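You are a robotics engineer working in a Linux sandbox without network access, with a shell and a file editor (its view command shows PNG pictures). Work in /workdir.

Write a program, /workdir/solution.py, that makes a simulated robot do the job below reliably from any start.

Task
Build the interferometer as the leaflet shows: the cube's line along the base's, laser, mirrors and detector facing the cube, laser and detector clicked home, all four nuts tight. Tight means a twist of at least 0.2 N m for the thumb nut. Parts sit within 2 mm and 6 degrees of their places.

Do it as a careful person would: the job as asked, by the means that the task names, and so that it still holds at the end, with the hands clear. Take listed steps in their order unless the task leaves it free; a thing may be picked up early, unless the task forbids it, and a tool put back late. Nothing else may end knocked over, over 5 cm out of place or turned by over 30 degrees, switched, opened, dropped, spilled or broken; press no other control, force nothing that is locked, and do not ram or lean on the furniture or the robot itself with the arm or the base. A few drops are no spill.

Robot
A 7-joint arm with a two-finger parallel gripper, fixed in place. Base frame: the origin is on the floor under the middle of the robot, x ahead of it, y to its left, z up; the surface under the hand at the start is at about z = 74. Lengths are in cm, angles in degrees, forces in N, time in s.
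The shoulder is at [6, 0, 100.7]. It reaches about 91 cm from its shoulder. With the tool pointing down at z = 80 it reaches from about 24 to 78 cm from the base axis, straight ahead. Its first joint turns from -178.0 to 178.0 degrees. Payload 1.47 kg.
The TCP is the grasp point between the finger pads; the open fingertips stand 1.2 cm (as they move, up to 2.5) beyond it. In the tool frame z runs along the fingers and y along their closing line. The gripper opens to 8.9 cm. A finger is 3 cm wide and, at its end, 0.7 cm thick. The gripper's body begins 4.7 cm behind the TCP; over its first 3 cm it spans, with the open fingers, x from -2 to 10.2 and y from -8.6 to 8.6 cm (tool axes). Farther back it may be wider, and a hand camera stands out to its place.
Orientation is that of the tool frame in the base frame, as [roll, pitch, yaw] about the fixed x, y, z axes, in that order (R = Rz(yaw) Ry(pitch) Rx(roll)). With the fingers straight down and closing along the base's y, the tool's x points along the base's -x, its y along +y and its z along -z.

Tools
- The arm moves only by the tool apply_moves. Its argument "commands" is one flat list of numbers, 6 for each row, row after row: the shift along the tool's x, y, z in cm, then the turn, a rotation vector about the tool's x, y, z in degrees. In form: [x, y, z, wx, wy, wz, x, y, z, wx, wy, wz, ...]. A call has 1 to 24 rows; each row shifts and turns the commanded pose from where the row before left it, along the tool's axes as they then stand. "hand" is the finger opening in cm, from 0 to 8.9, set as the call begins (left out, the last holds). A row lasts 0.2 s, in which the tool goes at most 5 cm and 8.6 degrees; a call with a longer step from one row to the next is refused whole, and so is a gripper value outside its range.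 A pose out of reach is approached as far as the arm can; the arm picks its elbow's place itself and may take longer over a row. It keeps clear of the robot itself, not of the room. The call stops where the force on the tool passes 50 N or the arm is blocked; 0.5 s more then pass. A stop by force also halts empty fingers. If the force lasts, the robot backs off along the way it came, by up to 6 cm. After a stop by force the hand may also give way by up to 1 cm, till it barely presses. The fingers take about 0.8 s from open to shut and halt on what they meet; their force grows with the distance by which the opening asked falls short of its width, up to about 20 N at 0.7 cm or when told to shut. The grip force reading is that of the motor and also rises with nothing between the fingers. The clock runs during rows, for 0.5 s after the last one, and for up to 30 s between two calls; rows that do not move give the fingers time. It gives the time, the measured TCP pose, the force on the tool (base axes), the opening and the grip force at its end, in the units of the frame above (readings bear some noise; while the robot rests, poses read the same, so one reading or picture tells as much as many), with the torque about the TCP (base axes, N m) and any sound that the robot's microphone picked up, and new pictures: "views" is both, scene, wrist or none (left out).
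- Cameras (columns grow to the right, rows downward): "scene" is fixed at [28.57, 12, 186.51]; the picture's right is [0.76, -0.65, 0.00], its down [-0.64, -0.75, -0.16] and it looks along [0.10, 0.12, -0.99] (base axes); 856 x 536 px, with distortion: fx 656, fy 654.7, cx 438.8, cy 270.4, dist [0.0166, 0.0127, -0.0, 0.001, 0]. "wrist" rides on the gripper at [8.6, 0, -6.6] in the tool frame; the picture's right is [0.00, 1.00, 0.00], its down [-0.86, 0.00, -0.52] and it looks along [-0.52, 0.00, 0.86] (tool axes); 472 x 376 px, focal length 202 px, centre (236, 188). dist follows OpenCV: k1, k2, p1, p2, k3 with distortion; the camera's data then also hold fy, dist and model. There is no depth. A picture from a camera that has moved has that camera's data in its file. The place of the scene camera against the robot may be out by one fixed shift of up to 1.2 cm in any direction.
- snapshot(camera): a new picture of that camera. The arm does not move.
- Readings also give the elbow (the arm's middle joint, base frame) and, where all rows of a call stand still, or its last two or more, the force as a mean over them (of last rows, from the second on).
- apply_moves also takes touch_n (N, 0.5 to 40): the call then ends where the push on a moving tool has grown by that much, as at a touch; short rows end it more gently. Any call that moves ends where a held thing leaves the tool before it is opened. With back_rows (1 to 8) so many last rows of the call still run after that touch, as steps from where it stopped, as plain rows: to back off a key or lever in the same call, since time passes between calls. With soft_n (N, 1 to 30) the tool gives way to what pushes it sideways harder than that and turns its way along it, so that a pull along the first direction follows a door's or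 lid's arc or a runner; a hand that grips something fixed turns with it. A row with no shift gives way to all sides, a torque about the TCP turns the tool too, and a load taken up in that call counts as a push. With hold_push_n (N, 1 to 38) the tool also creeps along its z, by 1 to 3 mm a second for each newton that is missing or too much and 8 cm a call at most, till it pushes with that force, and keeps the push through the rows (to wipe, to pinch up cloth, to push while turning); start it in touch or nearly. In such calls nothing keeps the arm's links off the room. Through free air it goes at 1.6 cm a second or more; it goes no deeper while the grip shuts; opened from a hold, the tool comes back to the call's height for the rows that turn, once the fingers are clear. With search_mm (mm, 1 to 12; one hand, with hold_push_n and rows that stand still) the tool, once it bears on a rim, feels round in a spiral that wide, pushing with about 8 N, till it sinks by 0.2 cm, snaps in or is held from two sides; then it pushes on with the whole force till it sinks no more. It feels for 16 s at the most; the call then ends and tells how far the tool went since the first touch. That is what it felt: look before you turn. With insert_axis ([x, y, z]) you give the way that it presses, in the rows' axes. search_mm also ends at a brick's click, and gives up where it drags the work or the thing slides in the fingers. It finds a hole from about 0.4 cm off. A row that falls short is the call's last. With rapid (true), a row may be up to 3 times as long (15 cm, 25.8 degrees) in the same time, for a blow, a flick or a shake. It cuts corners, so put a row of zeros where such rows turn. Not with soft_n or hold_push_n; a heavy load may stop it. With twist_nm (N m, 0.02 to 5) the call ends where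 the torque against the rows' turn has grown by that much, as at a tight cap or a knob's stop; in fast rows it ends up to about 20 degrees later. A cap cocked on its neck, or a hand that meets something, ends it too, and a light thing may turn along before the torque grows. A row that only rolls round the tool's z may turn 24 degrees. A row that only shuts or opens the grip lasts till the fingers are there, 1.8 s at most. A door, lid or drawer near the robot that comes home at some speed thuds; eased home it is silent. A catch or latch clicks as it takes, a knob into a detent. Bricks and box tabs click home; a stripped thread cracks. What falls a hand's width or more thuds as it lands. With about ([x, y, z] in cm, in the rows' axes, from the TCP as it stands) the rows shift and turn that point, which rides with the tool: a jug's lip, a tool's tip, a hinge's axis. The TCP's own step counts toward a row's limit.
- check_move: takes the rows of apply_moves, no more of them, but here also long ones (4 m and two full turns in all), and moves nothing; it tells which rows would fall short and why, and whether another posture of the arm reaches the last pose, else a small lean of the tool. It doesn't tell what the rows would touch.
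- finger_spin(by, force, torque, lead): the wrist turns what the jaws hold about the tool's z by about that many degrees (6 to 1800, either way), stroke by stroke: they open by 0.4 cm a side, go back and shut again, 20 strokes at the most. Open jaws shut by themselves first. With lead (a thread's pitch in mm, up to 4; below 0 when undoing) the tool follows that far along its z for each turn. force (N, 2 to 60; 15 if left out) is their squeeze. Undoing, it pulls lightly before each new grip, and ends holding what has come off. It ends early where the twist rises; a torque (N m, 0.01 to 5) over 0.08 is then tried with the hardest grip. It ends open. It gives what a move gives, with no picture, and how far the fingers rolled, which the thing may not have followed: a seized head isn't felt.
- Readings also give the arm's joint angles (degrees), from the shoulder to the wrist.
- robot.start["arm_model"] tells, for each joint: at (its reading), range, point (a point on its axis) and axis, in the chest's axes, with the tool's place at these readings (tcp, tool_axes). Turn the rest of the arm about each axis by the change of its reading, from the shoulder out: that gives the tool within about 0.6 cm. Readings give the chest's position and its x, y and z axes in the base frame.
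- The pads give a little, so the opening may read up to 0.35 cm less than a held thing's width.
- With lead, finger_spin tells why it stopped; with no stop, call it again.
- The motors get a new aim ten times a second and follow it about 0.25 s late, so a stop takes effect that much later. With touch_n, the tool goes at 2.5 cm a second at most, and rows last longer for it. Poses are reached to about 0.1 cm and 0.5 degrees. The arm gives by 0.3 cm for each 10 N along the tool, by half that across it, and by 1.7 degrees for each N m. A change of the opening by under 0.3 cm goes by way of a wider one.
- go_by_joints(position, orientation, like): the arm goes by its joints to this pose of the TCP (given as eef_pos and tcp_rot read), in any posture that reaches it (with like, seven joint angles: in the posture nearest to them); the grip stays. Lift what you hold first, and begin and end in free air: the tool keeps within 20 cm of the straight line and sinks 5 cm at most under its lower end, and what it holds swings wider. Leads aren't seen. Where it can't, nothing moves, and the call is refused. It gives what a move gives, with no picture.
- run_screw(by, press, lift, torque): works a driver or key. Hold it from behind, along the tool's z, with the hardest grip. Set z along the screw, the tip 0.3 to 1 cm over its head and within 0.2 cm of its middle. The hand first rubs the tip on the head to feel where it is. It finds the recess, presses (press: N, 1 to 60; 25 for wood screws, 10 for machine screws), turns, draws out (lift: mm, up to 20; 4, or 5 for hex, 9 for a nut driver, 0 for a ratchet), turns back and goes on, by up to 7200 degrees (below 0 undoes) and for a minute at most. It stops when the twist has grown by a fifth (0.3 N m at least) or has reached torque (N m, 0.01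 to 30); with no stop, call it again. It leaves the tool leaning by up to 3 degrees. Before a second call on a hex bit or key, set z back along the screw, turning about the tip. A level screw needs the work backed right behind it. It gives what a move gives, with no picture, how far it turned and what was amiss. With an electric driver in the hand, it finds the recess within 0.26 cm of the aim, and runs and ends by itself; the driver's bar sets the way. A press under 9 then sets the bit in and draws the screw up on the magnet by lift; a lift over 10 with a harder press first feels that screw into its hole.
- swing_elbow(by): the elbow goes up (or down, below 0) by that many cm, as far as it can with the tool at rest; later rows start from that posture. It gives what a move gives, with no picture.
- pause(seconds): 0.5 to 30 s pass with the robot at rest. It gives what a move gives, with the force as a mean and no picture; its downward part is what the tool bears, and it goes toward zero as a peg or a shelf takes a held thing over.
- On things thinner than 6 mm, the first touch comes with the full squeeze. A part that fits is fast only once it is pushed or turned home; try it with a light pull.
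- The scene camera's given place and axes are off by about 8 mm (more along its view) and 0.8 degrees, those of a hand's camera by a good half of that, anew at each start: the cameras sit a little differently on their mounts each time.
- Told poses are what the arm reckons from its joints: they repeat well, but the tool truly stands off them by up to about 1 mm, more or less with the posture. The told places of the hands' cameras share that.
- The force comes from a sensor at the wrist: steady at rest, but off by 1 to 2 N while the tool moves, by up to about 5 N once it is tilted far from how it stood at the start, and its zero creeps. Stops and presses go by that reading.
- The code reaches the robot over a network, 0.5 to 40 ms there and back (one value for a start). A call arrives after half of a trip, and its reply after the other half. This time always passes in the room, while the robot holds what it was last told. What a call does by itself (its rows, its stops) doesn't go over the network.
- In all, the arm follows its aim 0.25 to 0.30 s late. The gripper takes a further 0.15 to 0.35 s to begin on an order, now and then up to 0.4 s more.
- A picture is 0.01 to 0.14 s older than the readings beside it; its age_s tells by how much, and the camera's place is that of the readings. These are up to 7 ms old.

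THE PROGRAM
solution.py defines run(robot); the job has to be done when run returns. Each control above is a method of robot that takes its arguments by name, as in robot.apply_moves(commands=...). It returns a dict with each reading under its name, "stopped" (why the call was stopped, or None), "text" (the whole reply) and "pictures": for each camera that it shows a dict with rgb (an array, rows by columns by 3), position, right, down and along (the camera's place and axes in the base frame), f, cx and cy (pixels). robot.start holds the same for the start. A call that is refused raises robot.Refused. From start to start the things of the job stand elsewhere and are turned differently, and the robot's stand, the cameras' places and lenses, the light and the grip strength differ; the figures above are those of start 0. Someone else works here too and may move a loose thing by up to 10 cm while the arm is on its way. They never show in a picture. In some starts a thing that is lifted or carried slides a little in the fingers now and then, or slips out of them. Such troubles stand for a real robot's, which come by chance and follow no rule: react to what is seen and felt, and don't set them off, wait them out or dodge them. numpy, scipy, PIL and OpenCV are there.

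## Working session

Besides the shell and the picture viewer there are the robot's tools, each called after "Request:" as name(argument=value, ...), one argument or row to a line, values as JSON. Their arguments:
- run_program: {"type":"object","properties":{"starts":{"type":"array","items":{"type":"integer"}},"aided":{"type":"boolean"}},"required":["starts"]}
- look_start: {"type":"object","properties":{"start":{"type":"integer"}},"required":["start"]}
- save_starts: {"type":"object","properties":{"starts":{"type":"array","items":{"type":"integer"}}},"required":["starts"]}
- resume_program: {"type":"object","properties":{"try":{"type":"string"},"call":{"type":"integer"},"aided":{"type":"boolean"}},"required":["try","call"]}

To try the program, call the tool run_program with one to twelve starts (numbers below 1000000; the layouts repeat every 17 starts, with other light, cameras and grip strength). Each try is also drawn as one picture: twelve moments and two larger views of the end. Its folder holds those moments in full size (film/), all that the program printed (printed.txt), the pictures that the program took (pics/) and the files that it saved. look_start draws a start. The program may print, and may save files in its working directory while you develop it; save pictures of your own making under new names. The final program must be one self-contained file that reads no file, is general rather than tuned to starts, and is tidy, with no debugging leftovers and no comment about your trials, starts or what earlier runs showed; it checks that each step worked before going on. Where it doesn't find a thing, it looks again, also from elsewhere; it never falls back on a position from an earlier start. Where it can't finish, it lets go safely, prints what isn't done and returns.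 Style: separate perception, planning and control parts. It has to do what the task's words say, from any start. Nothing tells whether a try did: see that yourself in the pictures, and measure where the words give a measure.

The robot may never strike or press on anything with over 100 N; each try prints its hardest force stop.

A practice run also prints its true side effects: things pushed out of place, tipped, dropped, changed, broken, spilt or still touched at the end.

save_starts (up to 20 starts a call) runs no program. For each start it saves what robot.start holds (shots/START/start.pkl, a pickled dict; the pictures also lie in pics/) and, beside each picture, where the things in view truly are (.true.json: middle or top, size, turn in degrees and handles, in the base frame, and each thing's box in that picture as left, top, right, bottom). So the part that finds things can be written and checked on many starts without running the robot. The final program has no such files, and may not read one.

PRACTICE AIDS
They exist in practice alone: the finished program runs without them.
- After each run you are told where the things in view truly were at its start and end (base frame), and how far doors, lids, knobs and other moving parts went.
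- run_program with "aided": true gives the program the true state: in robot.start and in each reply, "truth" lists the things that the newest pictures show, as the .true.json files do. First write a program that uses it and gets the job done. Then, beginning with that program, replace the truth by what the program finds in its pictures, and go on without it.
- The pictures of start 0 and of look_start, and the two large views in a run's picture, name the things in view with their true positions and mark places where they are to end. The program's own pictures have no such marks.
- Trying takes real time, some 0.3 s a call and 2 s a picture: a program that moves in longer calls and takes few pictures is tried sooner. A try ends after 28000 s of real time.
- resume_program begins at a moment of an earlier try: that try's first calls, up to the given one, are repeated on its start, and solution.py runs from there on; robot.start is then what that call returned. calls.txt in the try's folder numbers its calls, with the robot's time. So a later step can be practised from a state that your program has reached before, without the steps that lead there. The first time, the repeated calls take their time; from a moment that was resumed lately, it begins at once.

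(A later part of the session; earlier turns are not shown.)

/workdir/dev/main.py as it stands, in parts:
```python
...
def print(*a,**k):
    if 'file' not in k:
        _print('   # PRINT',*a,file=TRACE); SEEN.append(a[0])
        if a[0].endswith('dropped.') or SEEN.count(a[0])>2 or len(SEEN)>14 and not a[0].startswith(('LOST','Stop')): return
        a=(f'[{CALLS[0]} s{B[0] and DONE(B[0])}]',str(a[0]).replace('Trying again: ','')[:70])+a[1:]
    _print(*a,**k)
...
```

Request:
run_program(
  starts=[200,201,202,203,204,205,206,207,208,209,210,211],
)

```text
start 200: the program ran to its end; ended at 2044 s after 801 calls; force stops 0; side effects: none; picture: runs/022_start200/film.png
truly, at the start (base frame, cm): beam splitter cube middle [29.4, 25.9, 75.1], turned -117.0 degrees; aperture slide middle [27.1, 66.2, 75.4], turned -23.0 degrees; lens slide middle [23.9, 22.2, 75.4], turned -90.0 degrees; mirror mount middle [31.2, 16.3, 75.4], turned -105.0 degrees; filter slide middle [21.5, 25.9, 75.4], turned -180.0 degrees; drying cartridge middle [23.5, 63.2, 75.3], turned 0.0 degrees; housing wall middle [30.8, 49.6, 75.8], turned 137.0 degrees; clear lid middle [70.6, 12.6, 75.3], turned -41.0 degrees; corner sleeve middle [62.1, -13.8, 75.8], turned -102.0 degrees; corner sleeve middle [49.4, 10.1, 76.2], turned 17.0 degrees; corner sleeve middle [40.2, 8.3, 75.8], turned -18.0 degrees; corner sleeve middle [72.9, -7.3, 75.8], turned 36.0 degrees; laser module middle [4.2, 40.0, 75.3], turned 179.0 degrees; detector module middle [17.5, 34.5, 76.2], turned -50.0 degrees; thumb nut middle [35.0, 9.6, 74.7], turned -53.0 degrees; thumb nut middle [68.2, -15.8, 74.7], turned -177.0 degrees
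truly, at the end (base frame, cm): beam splitter cube middle [45.3, 27.5, 76.9], turned -45.0 degrees; aperture slide middle [40.6, 32.1, 77.2], turned -45.0 degrees; lens slide middle [42.5, 30.3, 77.2], turned -45.0 degrees; mirror mount middle [49.5, 31.7, 77.2], turned 45.0 degrees; mirror mount middle [48.8, 23.9, 77.2], turned -45.0 degrees; wave plate slide middle [47.5, 29.7, 77.2], turned 45.0 degrees; filter slide middle [42.9, 25.1, 77.2], turned 46.0 degrees; drying cartridge middle [42.9, 36.5, 77.1], turned 175.0 degrees; housing wall middle [43.5, 29.3, 77.2], turned 135.0 degrees; clear lid middle [43.5, 29.3, 80.4], turned -45.0 degrees; corner sleeve middle [40.9, 42.1, 77.2], turned -173.0 degrees; corner sleeve middle [30.6, 31.8, 77.2], turned -114.0 degrees; corner sleeve middle [56.3, 26.9, 77.2], turned -49.0 degrees; laser module middle [38.3, 34.4, 77.1], turned -45.0 degrees; detector module middle [41.1, 23.3, 77.2], turned -44.0 degrees; thumb nut middle [56.2, 26.9, 80.2], turned 80.0 degrees
[204 s4] a move ended early: stopped in row 2: the held thing left the tool; th
[801] ==== end done 20 t 2044 real 2378

start 201: the program ran to its end; ended at 2091 s after 880 calls; force stops 0; side effects: none; picture: runs/022_start201/film.png
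truly, at the start (base frame, cm): beam splitter cube middle [-0.5, 57.0, 75.1], turned 133.0 degrees; aperture slide middle [31.1, 20.7, 75.4], turned 42.0 degrees; lens slide middle [40.1, 48.9, 75.4], turned -79.0 degrees; mirror mount middle [18.1, 29.1, 75.4], turned -148.0 degrees; mirror mount middle [24.4, 27.8, 75.4], turned 12.0 degrees; wave plate slide middle [6.2, 56.4, 76.2], turned 108.0 degrees; filter slide middle [25.1, 38.6, 74.4], turned 48.0 degrees; drying cartridge middle [16.9, 70.0, 75.3], turned 133.0 degrees; housing wall middle [28.1, 61.3, 75.8], turned -47.0 degrees; clear lid middle [63.0, 19.2, 75.3], turned -45.0 degrees; corner sleeve middle [27.9, 23.9, 75.8], turned -15.0 degrees; corner sleeve middle [40.4, 15.5, 75.8], turned -48.0 degrees; corner sleeve middle [36.1, 19.2, 75.8], turned -15.0 degrees; corner sleeve middle [59.7, -4.5, 76.2], turned -173.0 degrees; laser module middle [47.6, 44.6, 75.3], turned -42.0 degrees; detector module middle [6.4, 38.8, 75.4], turned -19.0 degrees
truly, at the end (base frame, cm): beam splitter cube middle [41.8, 31.0, 76.9], turned -45.0 degrees; aperture slide middle [37.1, 35.7, 77.2], turned 134.0 degrees; lens slide middle [38.9, 33.8, 77.2], turned 135.0 degrees; mirror mount middle [46.0, 35.3, 77.2], turned 44.0 degrees; mirror mount middle [45.3, 27.5, 77.2], turned -45.0 degrees; wave plate slide middle [44.0, 33.2, 77.2], turned -135.0 degrees; filter slide middle [39.4, 28.7, 77.2], turned 45.0 degrees; drying cartridge middle [39.4, 40.1, 77.1], turned 34.0 degrees; housing wall middle [40.0, 32.9, 77.2], turned 135.0 degrees; clear lid middle [39.9, 32.9, 80.4], turned -45.0 degrees; corner sleeve middle [27.1, 35.4, 77.2], turned 95.0 degrees; corner sleeve middle [52.7, 30.3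, 77.2], turned 143.0 degrees; corner sleeve middle [37.5, 45.6, 77.2], turned -8.0 degrees; laser module middle [34.8, 38.0, 77.1], turned -45.0 degrees; detector module middle [37.6, 26.9, 77.2], turned -45.0 degrees; thumb nut middle [42.4, 20.1, 80.2], turned -25.0 degrees
[357 s8] the filter has slipped out.
[778 s18] carrying was broken off: stopped in row 19: the held thing left the to
[880] ==== end done 20 t 2091 real 2182

start 202: the program ran to its end; ended at 4111 s after 1456 calls; force stops 0; side effects: none; picture: runs/022_start202/film.png
truly, at the start (base frame, cm): beam splitter cube middle [11.1, 31.1, 75.1], turned -104.0 degrees; aperture slide middle [4.1, 67.3, 75.4], turned -122.0 degrees; lens slide middle [20.0, 24.3, 75.4], turned 29.0 degrees; mirror mount middle [33.7, 20.5, 75.4], turned -39.0 degrees; mirror mount middle [3.8, 40.6, 74.9], turned -130.0 degrees; wave plate slide middle [29.9, 23.3, 75.4], turned 122.0 degrees; filter slide middle [12.9, 68.2, 75.4], turned -6.0 degrees; drying cartridge middle [17.2, 27.9, 75.3], turned 104.0 degrees; housing wall middle [24.9, 55.8, 75.8], turned -49.0 degrees; clear lid middle [75.2, 15.4, 75.3], turned -130.0 degrees; corner sleeve middle [55.4, 36.5, 75.8], turned -13.0 degrees; corner sleeve middle [63.7, 0.0, 76.2], turned 95.0 degrees; corner sleeve middle [39.2, 16.5, 75.8], turned 79.0 degrees; corner sleeve middle [51.2, -7.9, 75.8], turned -24.0 degrees; laser module middle [34.5, 14.8, 75.3], turned 42.0 degrees; detector module middle [5.8, 62.4, 75.4], turned -16.0 degrees
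truly, at the end (base frame, cm): beam splitter cube middle [41.5, 31.2, 76.9], turned 135.0 degrees; aperture slide middle [36.9, 35.9, 77.2], turned 135.0 degrees; lens slide middle [38.8, 34.1, 77.2], turned -45.0 degrees; mirror mount middle [45.8, 35.5, 77.2], turned 45.0 degrees; mirror mount middle [45.1, 27.7, 77.2], turned -45.0 degrees; wave plate slide middle [43.8, 33.4, 77.2], turned 45.0 degrees; filter slide middle [39.2, 28.9, 77.2], turned 45.0 degrees; drying cartridge middle [39.2, 40.3, 77.1], turned 179.0 degrees; housing wall middle [39.7, 33.1, 77.2], turned -45.0 degrees; clear lid middle [39.7, 33.0, 80.4], turned -45.0 degrees; corner sleeve middle [37.3, 45.9, 77.2], turned 125.0 degrees; corner sleeve middle [27.0, 35.7, 77.2], turned -56.0 degrees; corner sleeve middle [52.6, 30.5, 77.2], turned 4.0 degrees; laser module middle [34.7, 38.2, 77.1], turned -46.0 degrees; detector module middle [37.4, 27.1, 77.2], turned -46.0 degrees; thumb nut middle [52.5, 30.5, 80.2], turned 60.0 degrees
[455 s10] carrying was broken off: stopped in row 9: the held thing left the too
[632 s13] the sleeve does not sit right.
[880 s17] the base is not where it was.
[1064 s19] the nut did not come tight.
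[1160 s19] the base is not where it was.
[1230 s19] the nut did not come tight.
[1315 s19] a move ended early: stopped in row 5: the held thing left the tool; th
[1371 s19] the nut has slid in the fingers.
[1456] ==== end done 20 t 4111 real 4179

start 203: the program ran to its end; ended at 2079 s after 809 calls; force stops 0; side effects: none; picture: runs/022_start203/film.png
truly, at the start (base frame, cm): beam splitter cube middle [31.9, 20.7, 75.1], turned -40.0 degrees; aperture slide middle [6.0, 64.8, 75.4], turned 30.0 degrees; lens slide middle [11.5, 38.0, 75.4], turned -77.0 degrees; mirror mount middle [5.7, 46.6, 74.9], turned -114.0 degrees; mirror mount middle [18.7, 30.8, 75.4], turned -52.0 degrees; wave plate slide middle [36.9, 48.2, 75.4], turned -85.0 degrees; filter slide middle [31.5, 38.2, 75.4], turned 129.0 degrees; drying cartridge middle [28.6, 23.4, 75.3], turned -132.0 degrees; housing wall middle [36.6, 72.3, 75.8], turned -4.0 degrees; clear lid middle [72.9, 17.3, 75.3], turned -41.0 degrees; corner sleeve middle [65.2, -13.8, 75.8], turned -45.0 degrees; corner sleeve middle [56.9, -6.1, 75.8], turned 35.0 degrees; corner sleeve middle [67.0, 0.2, 76.2], turned -175.0 degrees; corner sleeve middle [51.5, 5.6, 76.2], turned 157.0 degrees; laser module middle [9.2, 55.3, 75.8], turned -90.0 degrees; detector module middle [17.2, 34.5, 75.4], turned 56.0 degrees
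truly, at the end (base frame, cm): beam splitter cube middle [48.8, 31.0, 76.9], turned -45.0 degrees; aperture slide middle [44.2, 35.6, 77.2], turned -45.0 degrees; lens slide middle [46.0, 33.8, 77.2], turned 135.0 degrees; mirror mount middle [53.1, 35.2, 77.2], turned 45.0 degrees; mirror mount middle [52.3, 27.4, 77.2], turned -46.0 degrees; wave plate slide middle [51.0, 33.1, 77.2], turned 45.0 degrees; filter slide middle [46.5, 28.6, 77.2], turned -135.0 degrees; drying cartridge middle [46.4, 40.1, 77.1], turned 159.0 degrees; housing wall middle [47.0, 32.8, 77.2], turned -45.0 degrees; clear lid middle [47.0, 32.8, 80.4], turned -45.0 degrees; corner sleeve middle [59.8, 30.3, 77.2], turned -127.0 degrees; corner sleeve middle [49.4, 20.0, 77.2], turned -40.0 degrees; corner sleeve middle [44.5, 45.6, 77.2], turned 112.0 degrees; corner sleeve middle [34.2, 35.4, 77.2], turned 95.0 degrees; laser module middle [41.9, 37.9, 77.1], turned -45.0 degrees; detector module middle [44.7, 26.8, 77.2], turned -46.0 degrees
[809] ==== end done 20 t 2079 real 2333

start 204: the program ran to its end; ended at 2311 s after 960 calls; force stops 0; side effects: none; picture: runs/022_start204/film.png
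truly, at the start (base frame, cm): beam splitter cube middle [22.3, 58.4, 75.1], turned 139.0 degrees; aperture slide middle [8.1, 54.6, 75.4], turned 159.0 degrees; lens slide middle [15.3, 36.9, 75.4], turned -31.0 degrees; mirror mount middle [35.1, 34.1, 74.9], turned -10.0 degrees; mirror mount middle [17.9, 33.5, 74.9], turned -135.0 degrees; wave plate slide middle [26.2, 42.4, 76.2], turned -16.0 degrees; filter slide middle [34.6, 41.4, 74.4], turned -169.0 degrees; drying cartridge middle [24.6, 50.1, 75.1], turned -45.0 degrees; housing wall middle [37.5, 53.0, 75.8], turned -50.0 degrees; clear lid middle [73.0, 14.3, 75.3], turned -49.0 degrees; corner sleeve middle [32.3, 24.5, 75.8], turned -38.0 degrees; corner sleeve middle [63.1, 35.8, 75.8], turned 38.0 degrees; corner sleeve middle [55.4, 3.7, 76.2], turned -71.0 degrees; corner sleeve middle [69.7, -13.7, 75.8], turned -172.0 degrees; laser module middle [20.8, 44.9, 76.1], turned -142.0 degrees; detector module middle [39.5, 22.5, 75.4], turned -83.0 degrees
truly, at the end (base frame, cm): beam splitter cube middle [52.3, 27.4, 76.9], turned -45.0 degrees; aperture slide middle [47.7, 32.1, 77.2], turned 134.0 degrees; lens slide middle [49.5, 30.3, 77.2], turned -45.0 degrees; mirror mount middle [56.6, 31.7, 77.2], turned 45.0 degrees; mirror mount middle [55.8, 23.9, 77.2], turned -45.0 degrees; wave plate slide middle [54.5, 29.6, 77.2], turned -135.0 degrees; filter slide middle [50.0, 25.1, 77.2], turned -136.0 degrees; drying cartridge middle [49.9, 36.5, 77.1], turned 147.0 degrees; housing wall middle [50.5, 29.3, 77.2], turned 135.0 degrees; clear lid middle [50.5, 29.3, 80.4], turned -45.0 degrees; corner sleeve middle [37.7, 31.8, 77.2], turned -159.0 degrees; corner sleeve middle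 [63.3, 26.7, 77.2], turned 161.0 degrees; corner sleeve middle [52.9, 16.5, 77.2], turned -99.0 degrees; corner sleeve middle [48.1, 42.2, 77.2], turned 158.0 degrees; laser module middle [45.4, 34.4, 77.1], turned -45.0 degrees; detector module middle [48.1, 23.3, 77.2], turned -45.0 degrees
[960] ==== end done 20 t 2311 real 2550

start 205: the program ran to its end; ended at 2080 s after 782 calls; force stops 0; side effects: none; picture: runs/022_start205/film.png
truly, at the start (base frame, cm): beam splitter cube middle [18.2, 40.0, 75.1], turned 178.0 degrees; aperture slide middle [46.1, 53.1, 75.4], turned -173.0 degrees; lens slide middle [21.4, 69.9, 75.4], turned 177.0 degrees; mirror mount middle [32.6, 38.7, 76.2], turned -137.0 degrees; mirror mount middle [13.7, 44.7, 75.4], turned -126.0 degrees; wave plate slide middle [42.1, 43.3, 75.4], turned -127.0 degrees; filter slide middle [18.9, 63.6, 75.4], turned 153.0 degrees; drying cartridge middle [33.8, 27.0, 75.3], turned 10.0 degrees; housing wall middle [40.5, 66.2, 75.8], turned -125.0 degrees; clear lid middle [80.2, 15.6, 75.3], turned -49.0 degrees; corner sleeve middle [59.8, 48.3, 75.8], turned 160.0 degrees; corner sleeve middle [57.7, -0.9, 75.8], turned 31.0 degrees; corner sleeve middle [73.9, -13.6, 75.8], turned -40.0 degrees; corner sleeve middle [67.1, 7.9, 76.2], turned -176.0 degrees; laser module middle [53.4, 53.7, 75.3], turned 138.0 degrees; detector module middle [46.1, 47.0, 75.4], turned 0.0 degrees
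truly, at the end (base frame, cm): beam splitter cube middle [55.9, 31.0, 76.9], turned 135.0 degrees; aperture slide middle [51.2, 35.6, 77.2], turned 135.0 degrees; lens slide middle [53.1, 33.9, 77.2], turned -45.0 degrees; mirror mount middle [60.1, 35.2, 77.2], turned 45.0 degrees; mirror mount middle [59.4, 27.5, 77.2], turned -45.0 degrees; wave plate slide middle [58.1, 33.2, 77.2], turned -135.0 degrees; filter slide middle [53.5, 28.7, 77.2], turned 45.0 degrees; drying cartridge middle [53.5, 40.1, 77.1], turned 6.0 degrees; housing wall middle [54.0, 32.8, 77.2], turned -45.0 degrees; clear lid middle [54.1, 32.8, 80.4], turned -45.0 degrees; corner sleeve middle [41.3, 35.3, 77.2], turned -157.0 degrees; corner sleeve middle [56.5, 20.0, 77.2], turned 38.0 degrees; corner sleeve middle [66.8, 30.3, 77.2], turned 35.0 degrees; corner sleeve middle [51.6, 45.6, 77.2], turned 114.0 degrees; laser module middle [49.0, 37.9, 77.1], turned -45.0 degrees; detector module middle [51.7, 26.8, 77.2], turned -45.0 degrees
[782] ==== end done 20 t 2080 real 2521

start 206: the program ran to its end; ended at 2467 s after 851 calls; force stops 0; side effects: none; picture: runs/022_start206/film.png
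truly, at the start (base frame, cm): beam splitter cube middle [4.5, 72.3, 75.1], turned 140.0 degrees; aperture slide middle [19.7, 75.5, 75.4], turned -93.0 degrees; lens slide middle [-3.6, 64.4, 75.4], turned -154.0 degrees; mirror mount middle [-4.2, 55.8, 75.4], turned 75.0 degrees; mirror mount middle [8.9, 42.1, 75.4], turned -60.0 degrees; wave plate slide middle [10.6, 60.7, 76.2], turned -134.0 degrees; filter slide middle [19.9, 37.1, 75.4], turned 116.0 degrees; drying cartridge middle [-9.0, 61.9, 75.3], turned -116.0 degrees; housing wall middle [31.5, 63.6, 75.8], turned 40.0 degrees; clear lid middle [76.8, 18.3, 75.3], turned -54.0 degrees; corner sleeve middle [33.2, 21.4, 75.8], turned 74.0 degrees; corner sleeve middle [27.6, 24.6, 75.8], turned -164.0 degrees; corner sleeve middle [46.8, 4.1, 75.8], turned -113.0 degrees; corner sleeve middle [53.8, 30.3, 75.8], turned 121.0 degrees; laser module middle [22.6, 30.6, 75.3], turned 97.0 degrees; detector module middle [25.2, 75.7, 75.4], turned 114.0 degrees
truly, at the end (base frame, cm): beam splitter cube middle [41.7, 38.1, 76.9], turned 135.0 degrees; aperture slide middle [37.0, 42.7, 77.2], turned -45.0 degrees; lens slide middle [38.9, 40.9, 77.2], turned 135.0 degrees; mirror mount middle [45.9, 42.3, 77.2], turned 45.0 degrees; mirror mount middle [45.3, 34.5, 77.2], turned -45.0 degrees; wave plate slide middle [43.9, 40.2, 77.2], turned 46.0 degrees; filter slide middle [39.4, 35.7, 77.2], turned 44.0 degrees; drying cartridge middle [39.4, 47.1, 77.1], turned -110.0 degrees; housing wall middle [39.9, 39.8, 77.2], turned 135.0 degrees; clear lid middle [39.9, 40.0, 80.4], turned -45.0 degrees; corner sleeve middle [42.3, 27.0, 77.2], turned 142.0 degrees; corner sleeve middle [27.1,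 42.5, 77.2], turned -144.0 degrees; corner sleeve middle [37.5, 52.7, 77.2], turned -53.0 degrees; corner sleeve middle [52.7, 37.4, 77.2], turned -23.0 degrees; laser module middle [34.8, 45.0, 77.2], turned -45.0 degrees; detector module middle [37.5, 33.9, 77.2], turned -45.0 degrees
[168 s3] the detector has slid in the fingers.
[851] ==== end done 20 t 2467 real 2973

start 207: the program ran to its end; ended at 1993 s after 784 calls; force stops 0; side effects: none; picture: runs/022_start207/film.png
truly, at the start (base frame, cm): beam splitter cube middle [28.2, 0.9, 75.1], turned 8.0 degrees; aperture slide middle [52.6, 8.2, 75.4], turned -160.0 degrees; lens slide middle [47.4, 7.3, 75.4], turned 10.0 degrees; mirror mount middle [25.7, 19.4, 75.4], turned 102.0 degrees; mirror mount middle [58.2, -13.7, 75.4], turned 29.0 degrees; wave plate slide middle [32.7, -18.2, 75.4], turned 103.0 degrees; filter slide middle [26.4, 29.6, 75.4], turned 3.0 degrees; drying cartridge middle [31.5, 11.9, 76.1], turned 144.0 degrees; housing wall middle [61.9, 24.6, 75.8], turned -22.0 degrees; clear lid middle [51.8, -40.5, 75.3], turned -94.0 degrees; corner sleeve middle [34.3, -1.7, 75.8], turned -85.0 degrees; corner sleeve middle [30.5, -33.5, 76.2], turned -23.0 degrees; corner sleeve middle [31.6, -13.4, 75.8], turned 161.0 degrees; corner sleeve middle [26.5, -21.4, 75.8], turned -152.0 degrees; laser module middle [34.1, -6.7, 75.3], turned -14.0 degrees; detector module middle [31.7, 7.4, 76.2], turned 1.0 degrees
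truly, at the end (base frame, cm): beam splitter cube middle [46.5, -12.6, 76.9], turned 90.0 degrees; aperture slide middle [46.4, -6.0, 77.2], turned 91.0 degrees; lens slide middle [46.4, -8.6, 77.2], turned -89.0 degrees; mirror mount middle [52.4, -12.6, 77.2], turned 0.0 degrees; mirror mount middle [46.5, -17.6, 77.2], turned -89.0 degrees; wave plate slide middle [49.5, -12.6, 77.2], turned -179.0 degrees; filter slide middle [43.1, -12.6, 77.2], turned -179.0 degrees; drying cartridge middle [51.1, -4.5, 77.1], turned -103.0 degrees; housing wall middle [46.5, -10.0, 77.2], turned 90.0 degrees; clear lid middle [46.4, -10.0, 80.4], turned -90.0 degrees; corner sleeve middle [39.1, 0.8, 77.2], turned -56.0 degrees; corner sleeve middle [53.7, 0.8, 77.2], turned 156.0 degrees; corner sleeve middle [39.2, -20.8, 77.2], turned -76.0 degrees; corner sleeve middle [53.8, -20.8, 77.2], turned 120.0 degrees; laser module middle [46.4, -2.8, 77.1], turned -89.0 degrees; detector module middle [40.6, -12.6, 77.2], turned -90.0 degrees
[784] ==== end done 20 t 1993 real 2203

start 208: the program ran to its end; ended at 2610 s after 1070 calls; force stops 0; side effects: none; picture: runs/022_start208/film.png
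truly, at the start (base frame, cm): beam splitter cube middle [45.1, 12.5, 75.1], turned 125.0 degrees; aperture slide middle [39.8, 23.3, 75.4], turned -11.0 degrees; lens slide middle [39.8, 35.6, 75.4], turned 135.0 degrees; mirror mount middle [60.1, 26.1, 74.9], turned 70.0 degrees; mirror mount middle [45.4, 6.3, 75.4], turned 131.0 degrees; wave plate slide middle [58.4, 48.9, 75.4], turned 90.0 degrees; filter slide middle [45.5, 49.2, 75.4], turned 4.0 degrees; drying cartridge middle [41.8, 20.9, 75.1], turned 84.0 degrees; housing wall middle [81.4, 30.7, 75.8], turned 3.0 degrees; clear lid middle [68.6, -26.7, 75.3], turned -91.0 degrees; corner sleeve middle [47.5, -7.0, 75.8], turned 67.0 degrees; corner sleeve middle [73.6, 2.3, 75.8], turned 34.0 degrees; corner sleeve middle [50.8, -32.6, 76.2], turned -121.0 degrees; corner sleeve middle [63.0, -45.3, 75.8], turned -83.0 degrees; laser module middle [52.3, 48.9, 75.3], turned -132.0 degrees; detector module middle [73.7, 7.3, 75.4], turned 37.0 degrees
truly, at the end (base frame, cm): beam splitter cube middle [61.4, -2.6, 76.9], turned 90.0 degrees; aperture slide middle [61.4, 4.0, 77.2], turned -90.0 degrees; lens slide middle [61.4, 1.4, 77.2], turned -90.0 degrees; mirror mount middle [67.4, -2.6, 77.2], turned 0.0 degrees; mirror mount middle [61.4, -7.6, 77.2], turned -90.0 degrees; wave plate slide middle [64.5, -2.6, 77.2], turned 180.0 degrees; filter slide middle [58.1, -2.6, 77.2], turned 1.0 degrees; drying cartridge middle [66.1, 5.5, 77.1], turned -35.0 degrees; housing wall middle [61.4, 0.0, 77.2], turned -90.0 degrees; clear lid middle [61.4, -0.1, 80.4], turned -90.0 degrees; corner sleeve middle [54.1, 10.8, 77.2], turned 82.0 degrees; corner sleeve middle [68.7, 10.8, 77.2], turned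 -9.0 degrees; corner sleeve middle [68.7, -10.8, 77.2], turned -128.0 degrees; laser module middle [61.4, 7.2, 77.1], turned -90.0 degrees; detector module middle [55.5, -2.6, 77.2], turned -90.0 degrees; thumb nut middle [54.1, -10.8, 80.2], turned -177.0 degrees
[491 s10] a move ended early: stopped in row 1: the held thing left the tool; th
[517 s10] carrying was broken off: stopped in row 11: the held thing left the to
[628 s12] the sleeve has slid in the fingers.
[662 s12] a move ended early: stopped in row 2: the held thing left the tool; th
[760 s14] a move ended early: stopped in row 8: the held thing left the tool; th
[1070] ==== end done 20 t 2610 real 2832

start 209: the program ran to its end; ended at 2459 s after 931 calls; force stops 0; side effects: none; picture: runs/022_start209/film.png
truly, at the start (base frame, cm): beam splitter cube middle [13.4, 35.8, 75.1], turned -65.0 degrees; aperture slide middle [9.8, 63.7, 75.4], turned -101.0 degrees; lens slide middle [35.7, 41.6, 75.2], turned -55.0 degrees; mirror mount middle [17.4, 67.6, 75.4], turned -75.0 degrees; mirror mount middle [33.7, 26.6, 75.4], turned 23.0 degrees; wave plate slide middle [29.7, 32.5, 74.4], turned -47.0 degrees; filter slide middle [7.2, 54.3, 75.4], turned -110.0 degrees; housing wall middle [32.4, 62.8, 75.8], turned 130.0 degrees; clear lid middle [71.1, 16.6, 75.3], turned -45.0 degrees; corner sleeve middle [51.3, 6.0, 76.2], turned -56.0 degrees; corner sleeve middle [42.2, 19.3, 75.8], turned -140.0 degrees; corner sleeve middle [48.7, 8.5, 76.2], turned -13.0 degrees; corner sleeve middle [55.6, -6.3, 75.8], turned 40.0 degrees; laser module middle [38.3, 23.3, 75.3], turned 150.0 degrees; detector module middle [33.4, 20.8, 75.4], turned 138.0 degrees; thumb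 nut middle [38.1, 16.5, 74.7], turned -148.0 degrees
truly, at the end (base frame, cm): beam splitter cube middle [48.8, 31.0, 76.9], turned -46.0 degrees; aperture slide middle [44.2, 35.7, 77.2], turned 134.0 degrees; lens slide middle [46.0, 33.8, 77.2], turned -46.0 degrees; mirror mount middle [53.1, 35.2, 77.2], turned 45.0 degrees; mirror mount middle [52.3, 27.4, 77.2], turned -45.0 degrees; wave plate slide middle [51.0, 33.2, 77.2], turned -135.0 degrees; filter slide middle [46.5, 28.6, 77.2], turned 44.0 degrees; drying cartridge middle [46.4, 40.0, 77.1], turned 39.0 degrees; housing wall middle [47.0, 32.8, 77.2], turned 135.0 degrees; clear lid middle [46.9, 32.8, 80.4], turned -45.0 degrees; corner sleeve middle [59.8, 30.3, 77.2], turned -173.0 degrees; corner sleeve middle [34.2, 35.4, 77.2], turned -124.0 degrees; corner sleeve middle [49.4, 20.0, 77.2], turned -126.0 degrees; corner sleeve middle [44.6, 45.6, 77.2], turned 54.0 degrees; laser module middle [41.9, 37.9, 77.1], turned -46.0 degrees; detector module middle [44.6, 26.8, 77.3], turned -46.0 degrees
[735 s17] the nut is no longer where it was.
[931] ==== end done 20 t 2459 real 2786

start 210: the program ran to its end; ended at 2327 s after 949 calls; force stops 1, the hardest at 62 N; side effects: none; picture: runs/022_start210/film.png
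truly, at the start (base frame, cm): beam splitter cube middle [36.3, 25.9, 75.1], turned -128.0 degrees; aperture slide middle [39.7, 5.0, 75.4], turned -68.0 degrees; lens slide middle [53.7, 38.6, 75.4], turned -138.0 degrees; mirror mount middle [40.8, 14.2, 74.9], turned -10.0 degrees; mirror mount middle [71.7, 4.0, 75.4], turned 66.0 degrees; wave plate slide middle [43.5, -5.2, 75.4], turned -102.0 degrees; filter slide middle [40.3, 31.2, 76.2], turned -166.0 degrees; drying cartridge middle [53.9, 31.1, 75.1], turned 98.0 degrees; housing wall middle [65.1, 29.6, 75.8], turned -85.0 degrees; clear lid middle [66.4, -29.9, 75.3], turned 85.0 degrees; corner sleeve middle [35.4, -25.7, 75.8], turned -140.0 degrees; corner sleeve middle [44.0, 4.6, 75.8], turned 179.0 degrees; corner sleeve middle [53.1, -47.3, 75.8], turned -163.0 degrees; corner sleeve middle [53.0, -34.8, 75.8], turned 129.0 degrees; laser module middle [45.0, 46.5, 75.3], turned 158.0 degrees; detector module middle [52.4, 20.9, 75.8], turned -172.0 degrees
truly, at the end (base frame, cm): beam splitter cube middle [56.4, -2.6, 76.9], turned 90.0 degrees; aperture slide middle [56.5, 4.0, 77.2], turned 90.0 degrees; lens slide middle [56.5, 1.4, 77.2], turned 90.0 degrees; mirror mount middle [62.5, -2.6, 77.2], turned 0.0 degrees; mirror mount middle [56.5, -7.6, 77.2], turned -90.0 degrees; wave plate slide middle [59.6, -2.6, 77.2], turned 0.0 degrees; filter slide middle [53.2, -2.6, 77.2], turned 180.0 degrees; drying cartridge middle [61.1, 5.5, 77.1], turned -171.0 degrees; housing wall middle [56.5, 0.0, 77.2], turned -90.0 degrees; clear lid middle [56.4, 0.0, 80.4], turned -90.0 degrees; corner sleeve middle [49.1, 10.8, 77.2], turned 83.0 degrees; corner sleeve middle [63.8, 10.8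, 77.2], turned -158.0 degrees; corner sleeve middle [63.7, -10.8, 77.2], turned 142.0 degrees; laser module middle [56.5, 7.2, 77.1], turned -90.0 degrees; detector module middle [50.6, -2.6, 77.2], turned -90.0 degrees; thumb nut middle [63.8, 10.8, 80.2], turned 105.0 degrees
[390 s7] a swing was broken off: the force on the tool passed its limit at 62 N
[949] ==== end done 20 t 2327 real 2626

start 211: the program ran to its end; ended at 2025 s after 785 calls; force stops 0; side effects: none; picture: runs/022_start211/film.png
truly, at the start (base frame, cm): beam splitter cube middle [11.2, 69.9, 75.1], turned 112.0 degrees; aperture slide middle [38.0, 28.5, 75.4], turned -71.0 degrees; lens slide middle [13.7, 63.9, 75.4], turned 176.0 degrees; mirror mount middle [29.7, 66.2, 75.4], turned -74.0 degrees; mirror mount middle [28.4, 48.6, 76.2], turned -25.0 degrees; wave plate slide middle [42.6, 31.8, 75.4], turned -154.0 degrees; filter slide middle [9.6, 56.4, 75.4], turned -86.0 degrees; drying cartridge middle [19.8, 45.9, 75.3], turned -54.0 degrees; housing wall middle [44.2, 72.9, 75.8], turned -157.0 degrees; clear lid middle [76.6, 23.7, 75.3], turned -47.0 degrees; corner sleeve middle [46.9, 18.5, 75.8], turned -131.0 degrees; corner sleeve middle [48.4, 24.7, 75.8], turned 177.0 degrees; corner sleeve middle [50.6, 17.1, 75.8], turned 125.0 degrees; corner sleeve middle [60.8, 21.5, 76.2], turned 82.0 degrees; laser module middle [23.5, 41.6, 75.3], turned -5.0 degrees; detector module middle [28.2, 37.1, 75.4], turned 4.0 degrees
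truly, at the end (base frame, cm): beam splitter cube middle [55.9, 38.1, 76.9], turned -45.0 degrees; aperture slide middle [51.2, 42.7, 77.2], turned -45.0 degrees; lens slide middle [53.0, 40.9, 77.2], turned 135.0 degrees; mirror mount middle [60.1, 42.3, 77.2], turned 45.0 degrees; mirror mount middle [59.4, 34.5, 77.2], turned -45.0 degrees; wave plate slide middle [58.1, 40.3, 77.2], turned -135.0 degrees; filter slide middle [53.5, 35.8, 77.2], turned -135.0 degrees; drying cartridge middle [53.5, 47.1, 77.1], turned 72.0 degrees; housing wall middle [54.0, 39.9, 77.2], turned 135.0 degrees; clear lid middle [54.1, 40.0, 80.4], turned -45.0 degrees; corner sleeve middle [51.5, 52.7, 77.2], turned 50.0 degrees; corner sleeve middle [66.9, 37.4, 77.2], turned -80.0 degrees; corner sleeve middle [56.5, 27.1, 77.2], turned -157.0 degrees; laser module middle [49.0, 45.0, 77.2], turned -45.0 degrees; detector module middle [51.7, 33.9, 77.3], turned -46.0 degrees; thumb nut middle [66.8, 37.4, 80.2], turned -104.0 degrees
[785] ==== end done 20 t 2025 real 2208
```

```bash
cd /workdir; ls runs/022_start210; cat w/tr.sh; w/tr.sh 022_start210 378 398 260; echo; for s in 200 201 202 203 204 205 206 207 208 209 210 211; do echo -n "$s: "; grep -c -i "heard.*snap" runs/022_start$s/trace.txt; done
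```

```text
calls.txt
film
film.png
log.pkl
pics
printed.txt
solution.py
trace.txt
#!/bin/bash
# w/tr.sh run from to [width] : trace between call numbers, without swings and looks
awk -v a=$2 -v b=$3 '/^[0-9]+ /{n=$1} n>=a&&n<=b' /workdir/runs/$1/trace.txt | grep -v 'swing_to.*J4 [0-9]* $\|look<look_from\|move<travel.*J4 [0-9]* $\|set_hand<travel' | sed "s/stopped in row \([0-9]*\): the force on the tool changed.*/TOUCH\1/; s/, 'insert_axis': \[[^]]*\]//; s/; the commanded pose is now the measured one/ ANCHOR/; s/-0\.0\([],]\)/0\1/g; s/ 0\.0\([],]\)/ 0\1/g; s/, /,/g" | cut -c1-${4:-230}
381 632 look<look<pick {'views': 'wrist'} 1 [42.48,48.59,80.59] e [-0.06,0.02,0.05] [0.1,-0.1,-0.2] F [0.8,0.24,0.14] [-0.02,0.13,0.04] w 3.15 J4 122 
   # last look [ 0.01  0.06 -0.  ] 1.6 q0.92 e0.53
382 634 glide<pick<carry_out {'touch_n': 5} 8 [43.56,50.29,77.03] e [0.03,-0.01,-0.04] [0.1,-0.1,-0.2] F [0.9,0.2,0.2] [-0.03,0.13,0.04] w 3.15 J4 116 
383 636 set_hand<pick<carry_out {'hand': 0.0} 1 [43.54,50.3,77.04] e [0.01,0,-0.03] [0.1,-0.1,-0.2] F [0.43,0.28,0.31] [-0.04,0.09,0.01] w 2.13 J4 116 
   # closed 2.13 2.2 28.3 [0.6,0.4,0.5]
384 636 look<look<pick {'views': 'wrist'} 1 [43.54,50.3,77.04] e [0.01,0,-0.03] [0.1,-0.1,-0.2] F [0.37,0.41,0.38] [-0.04,0.06,-0.01] w 2.13 J4 116 
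   # hand ['[-0.03  0.01  0.02] [0.04 3.65 0.06] 0.52','[-0.28  0.03  0.33] [-0.02 -0.72  0.66] 0.55']
385 638 glide<move<lift {'touch_n': 7} 5 [43.49,50.29,79.58] e [-0.04,-0.01,0.01] [0.1,-0.2,-0.2] F [0.9,1.0,0.1] [-0.12,0.13,0.02] w 2.13 J4 117 
387 645 carry_along<travel<put_down  24 [42.89,49.31,86.72] e [-0.6,-0.98,-1.27] [30.0,-33.3,-163.3] F [1.4,1.7,0.5] [-0.2,0.14,0.14] w 2.13 J4 128 
388 646 carry_along<travel<put_down  4 [43.98,49.91,88.01] e [0.49,-0.38,0.02] [-46.4,21.2,158.7] F [1.6,1.8,0.3] [-0.16,0.17,0.18] w 2.13 J4 127 
   # carried [ -52.56   30.95   51.37    8.82 -148.26  -54.56  110.04] [0.1  0.32]
390 649 swing_to<swing_along<carry_along  0 [45.86,43.79,77.02] e [0.18,0.11,1.65] [2.0,1.3,-0.8] F [1.5,1.6,1.2] [-0.25,0.16,0.08] w 2.13 J4 122 stops so far: 1,the hardest at 62 N | stopped: the force on the tool passed its limit at 62 N (the readings are fr
   # PRINT Trying again: a swing was broken off: the force on the tool passed its limit at 62 N (the readings are from after the stop) ANCHOR.
391 650 set_hand<set_aside<recover {'hand': 0.0} 1 [45.77,43.94,76.93] e [-0.09,0.15,-0.09] [0.1,0.1,-0.1] F [0.73,0.72,1.19] [-0.12,0.16,0.1] w 2.13 J4 122 stops so far: 1,the hardest at 62 N
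392 655 glide<set_aside<recover {'touch_n': 7} 24 [45.72,43.97,83.94] e [-0.05,0.03,-0.1] [0.0,0,0] F [1.2,0.9,-0.1] [-0.09,0.15,0.09] w 2.13 J4 124 stops so far: 1,the hardest at 62 N
393 656 glide<set_aside<recover {'touch_n': 7} 3 [45.72,43.97,84.75] e [-0.05,0.03,-0.17] [0.0,0,0] F [1.0,0.9,0.3] [-0.12,0.14,0.07] w 2.13 J4 124 stops so far: 1,the hardest at 62 N
394 657 glide<move<travel  2 [45.71,43.93,87.83] e [-0.01,-0.04,-0.16] [-0.1,0,0.1] F [0.9,0.9,0.2] [-0.13,0.13,0.07] w 2.13 J4 124 stops so far: 1,the hardest at 62 N
395 661 carry_along<travel<put_down  13 [40.14,48.85,87.93] e [-5.58,4.88,-0.06] [-0.2,-65.5,2.2] F [-0.7,-0.6,0.6] [0.15,-0.09,0.03] w 2.13 J4 36 stops so far: 1,the hardest at 62 N
   # carried [-3.67  0.77 11.05 -0.94 -8.43  1.18  2.74] [0.07 0.11]
396 664 glide<move<travel {'touch_n': 10} 6 [40.17,48.89,79.94] e [0.01,0.05,-0.15] [0.2,0,-0.1] F [-0.1,-0.3,0.5] [0.09,-0.01,0] w 2.13 J4 47 stops so far: 1,the hardest at 62 N
397 666 glide<put_down<set_aside {'touch_n': 3} 5 [40.14,48.9,78.08] e [-0.02,0.06,-0.11] [0.2,0,-0.1] F [-0.8,-0.7,0.4] [0.14,-0.1,0.05] w 2.13 J4 48 stops so far: 1,the hardest at 62 N
398 668 glide<put_down<set_aside {'touch_n': 3} 21 [40.1,48.86,77.72] e [-0.06,0.02,1.63] [0.2,0,-0.1] F [-0.8,-0.2,0.8] [0.07,-0.1,0.05] w 2.13 J4 48 stops so far: 1,the hardest at 62 N | TOUCH7
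   # put down [-0.06  0.03  0.63] [-0.8,-0.2,0.8] True

200: 2
201: 2
202: 2
203: 2
204: 2
205: 2
206: 2
207: 2
208: 2
209: 2
210: 2
211: 2
```

```bash
cd /workdir && cat runs/022_start*/trace.txt | grep "# carried" | python3 -c "
import sys,re,numpy as np
D=[]
for l in sys.stdin:
    a=re.findall(r'\[([^\]]*)\]',l); D.append(np.r_[np.abs(np.array(a[0].split(),float)).max(),np.array(a[1].split(),float)])
D=np.array(D); print(len(D)); print(np.percentile(D,[50,75,90,97,100],axis=0).round(2))"; grep -n "carry_along" runs/022_start*/trace.txt | grep -c swing_to; grep -h "carry_along" runs/022_start*/trace.txt | grep -i "stopped\|reach\|short" | cut -c1-330 | head
```

```text
295
[[1.2200e+01 6.0000e-02 2.3000e-01]
 [2.2350e+01 8.0000e-02 2.9000e-01]
 [3.7260e+01 1.0000e-01 3.5000e-01]
 [4.3820e+01 1.3000e-01 4.1000e-01]
 [1.4826e+02 1.4870e+01 8.6390e+01]]
124
778 1638 carry_along<travel<insert  24 [51.66, 14.74, 85.32] e [-11.99, 15.89, 1.28] [-0.3, -0.6, -117.0] F [-0.1, 2.0, -0.7] [-0.23, -0.01, 0.01] w 0.0 J4 124 stopped in row 19: the held thing left the tool; the commanded pose is now the measured one
455 844 carry_along<travel<insert  19 [36.33, 24.11, 84.83] e [-2.87, 7.56, 0.86] [-0.0, 0.0, -48.0] F [-0.6, 1.0, 0.1] [-0.11, -0.06, 0.0] w 0.0 J4 144 stopped in row 9: the held thing left the tool; the commanded pose is now the measured one
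517 898 carry_along<travel<insert  13 [53.09, 5.82, 85.54] e [5.66, 12.77, 1.59] [0.1, -0.2, 69.6] F [0.1, 2.6, -0.3] [-0.25, 0.01, -0.02] w 0.0 J4 125 stopped in row 11: the held thing left the tool; the commanded pose is now the measured one
390 649 swing_to<swing_along<carry_along  0 [45.86, 43.79, 77.02] e [0.18, 0.11, 1.65] [2.0, 1.3, -0.8] F [1.5, 1.6, 1.2] [-0.25, 0.16, 0.08] w 2.13 J4 122 stops so far: 1, the hardest at 62 N | stopped: the force on the tool passed its limit at 62 N (the readings are from after the stop); the commanded pose is now the measured 
```

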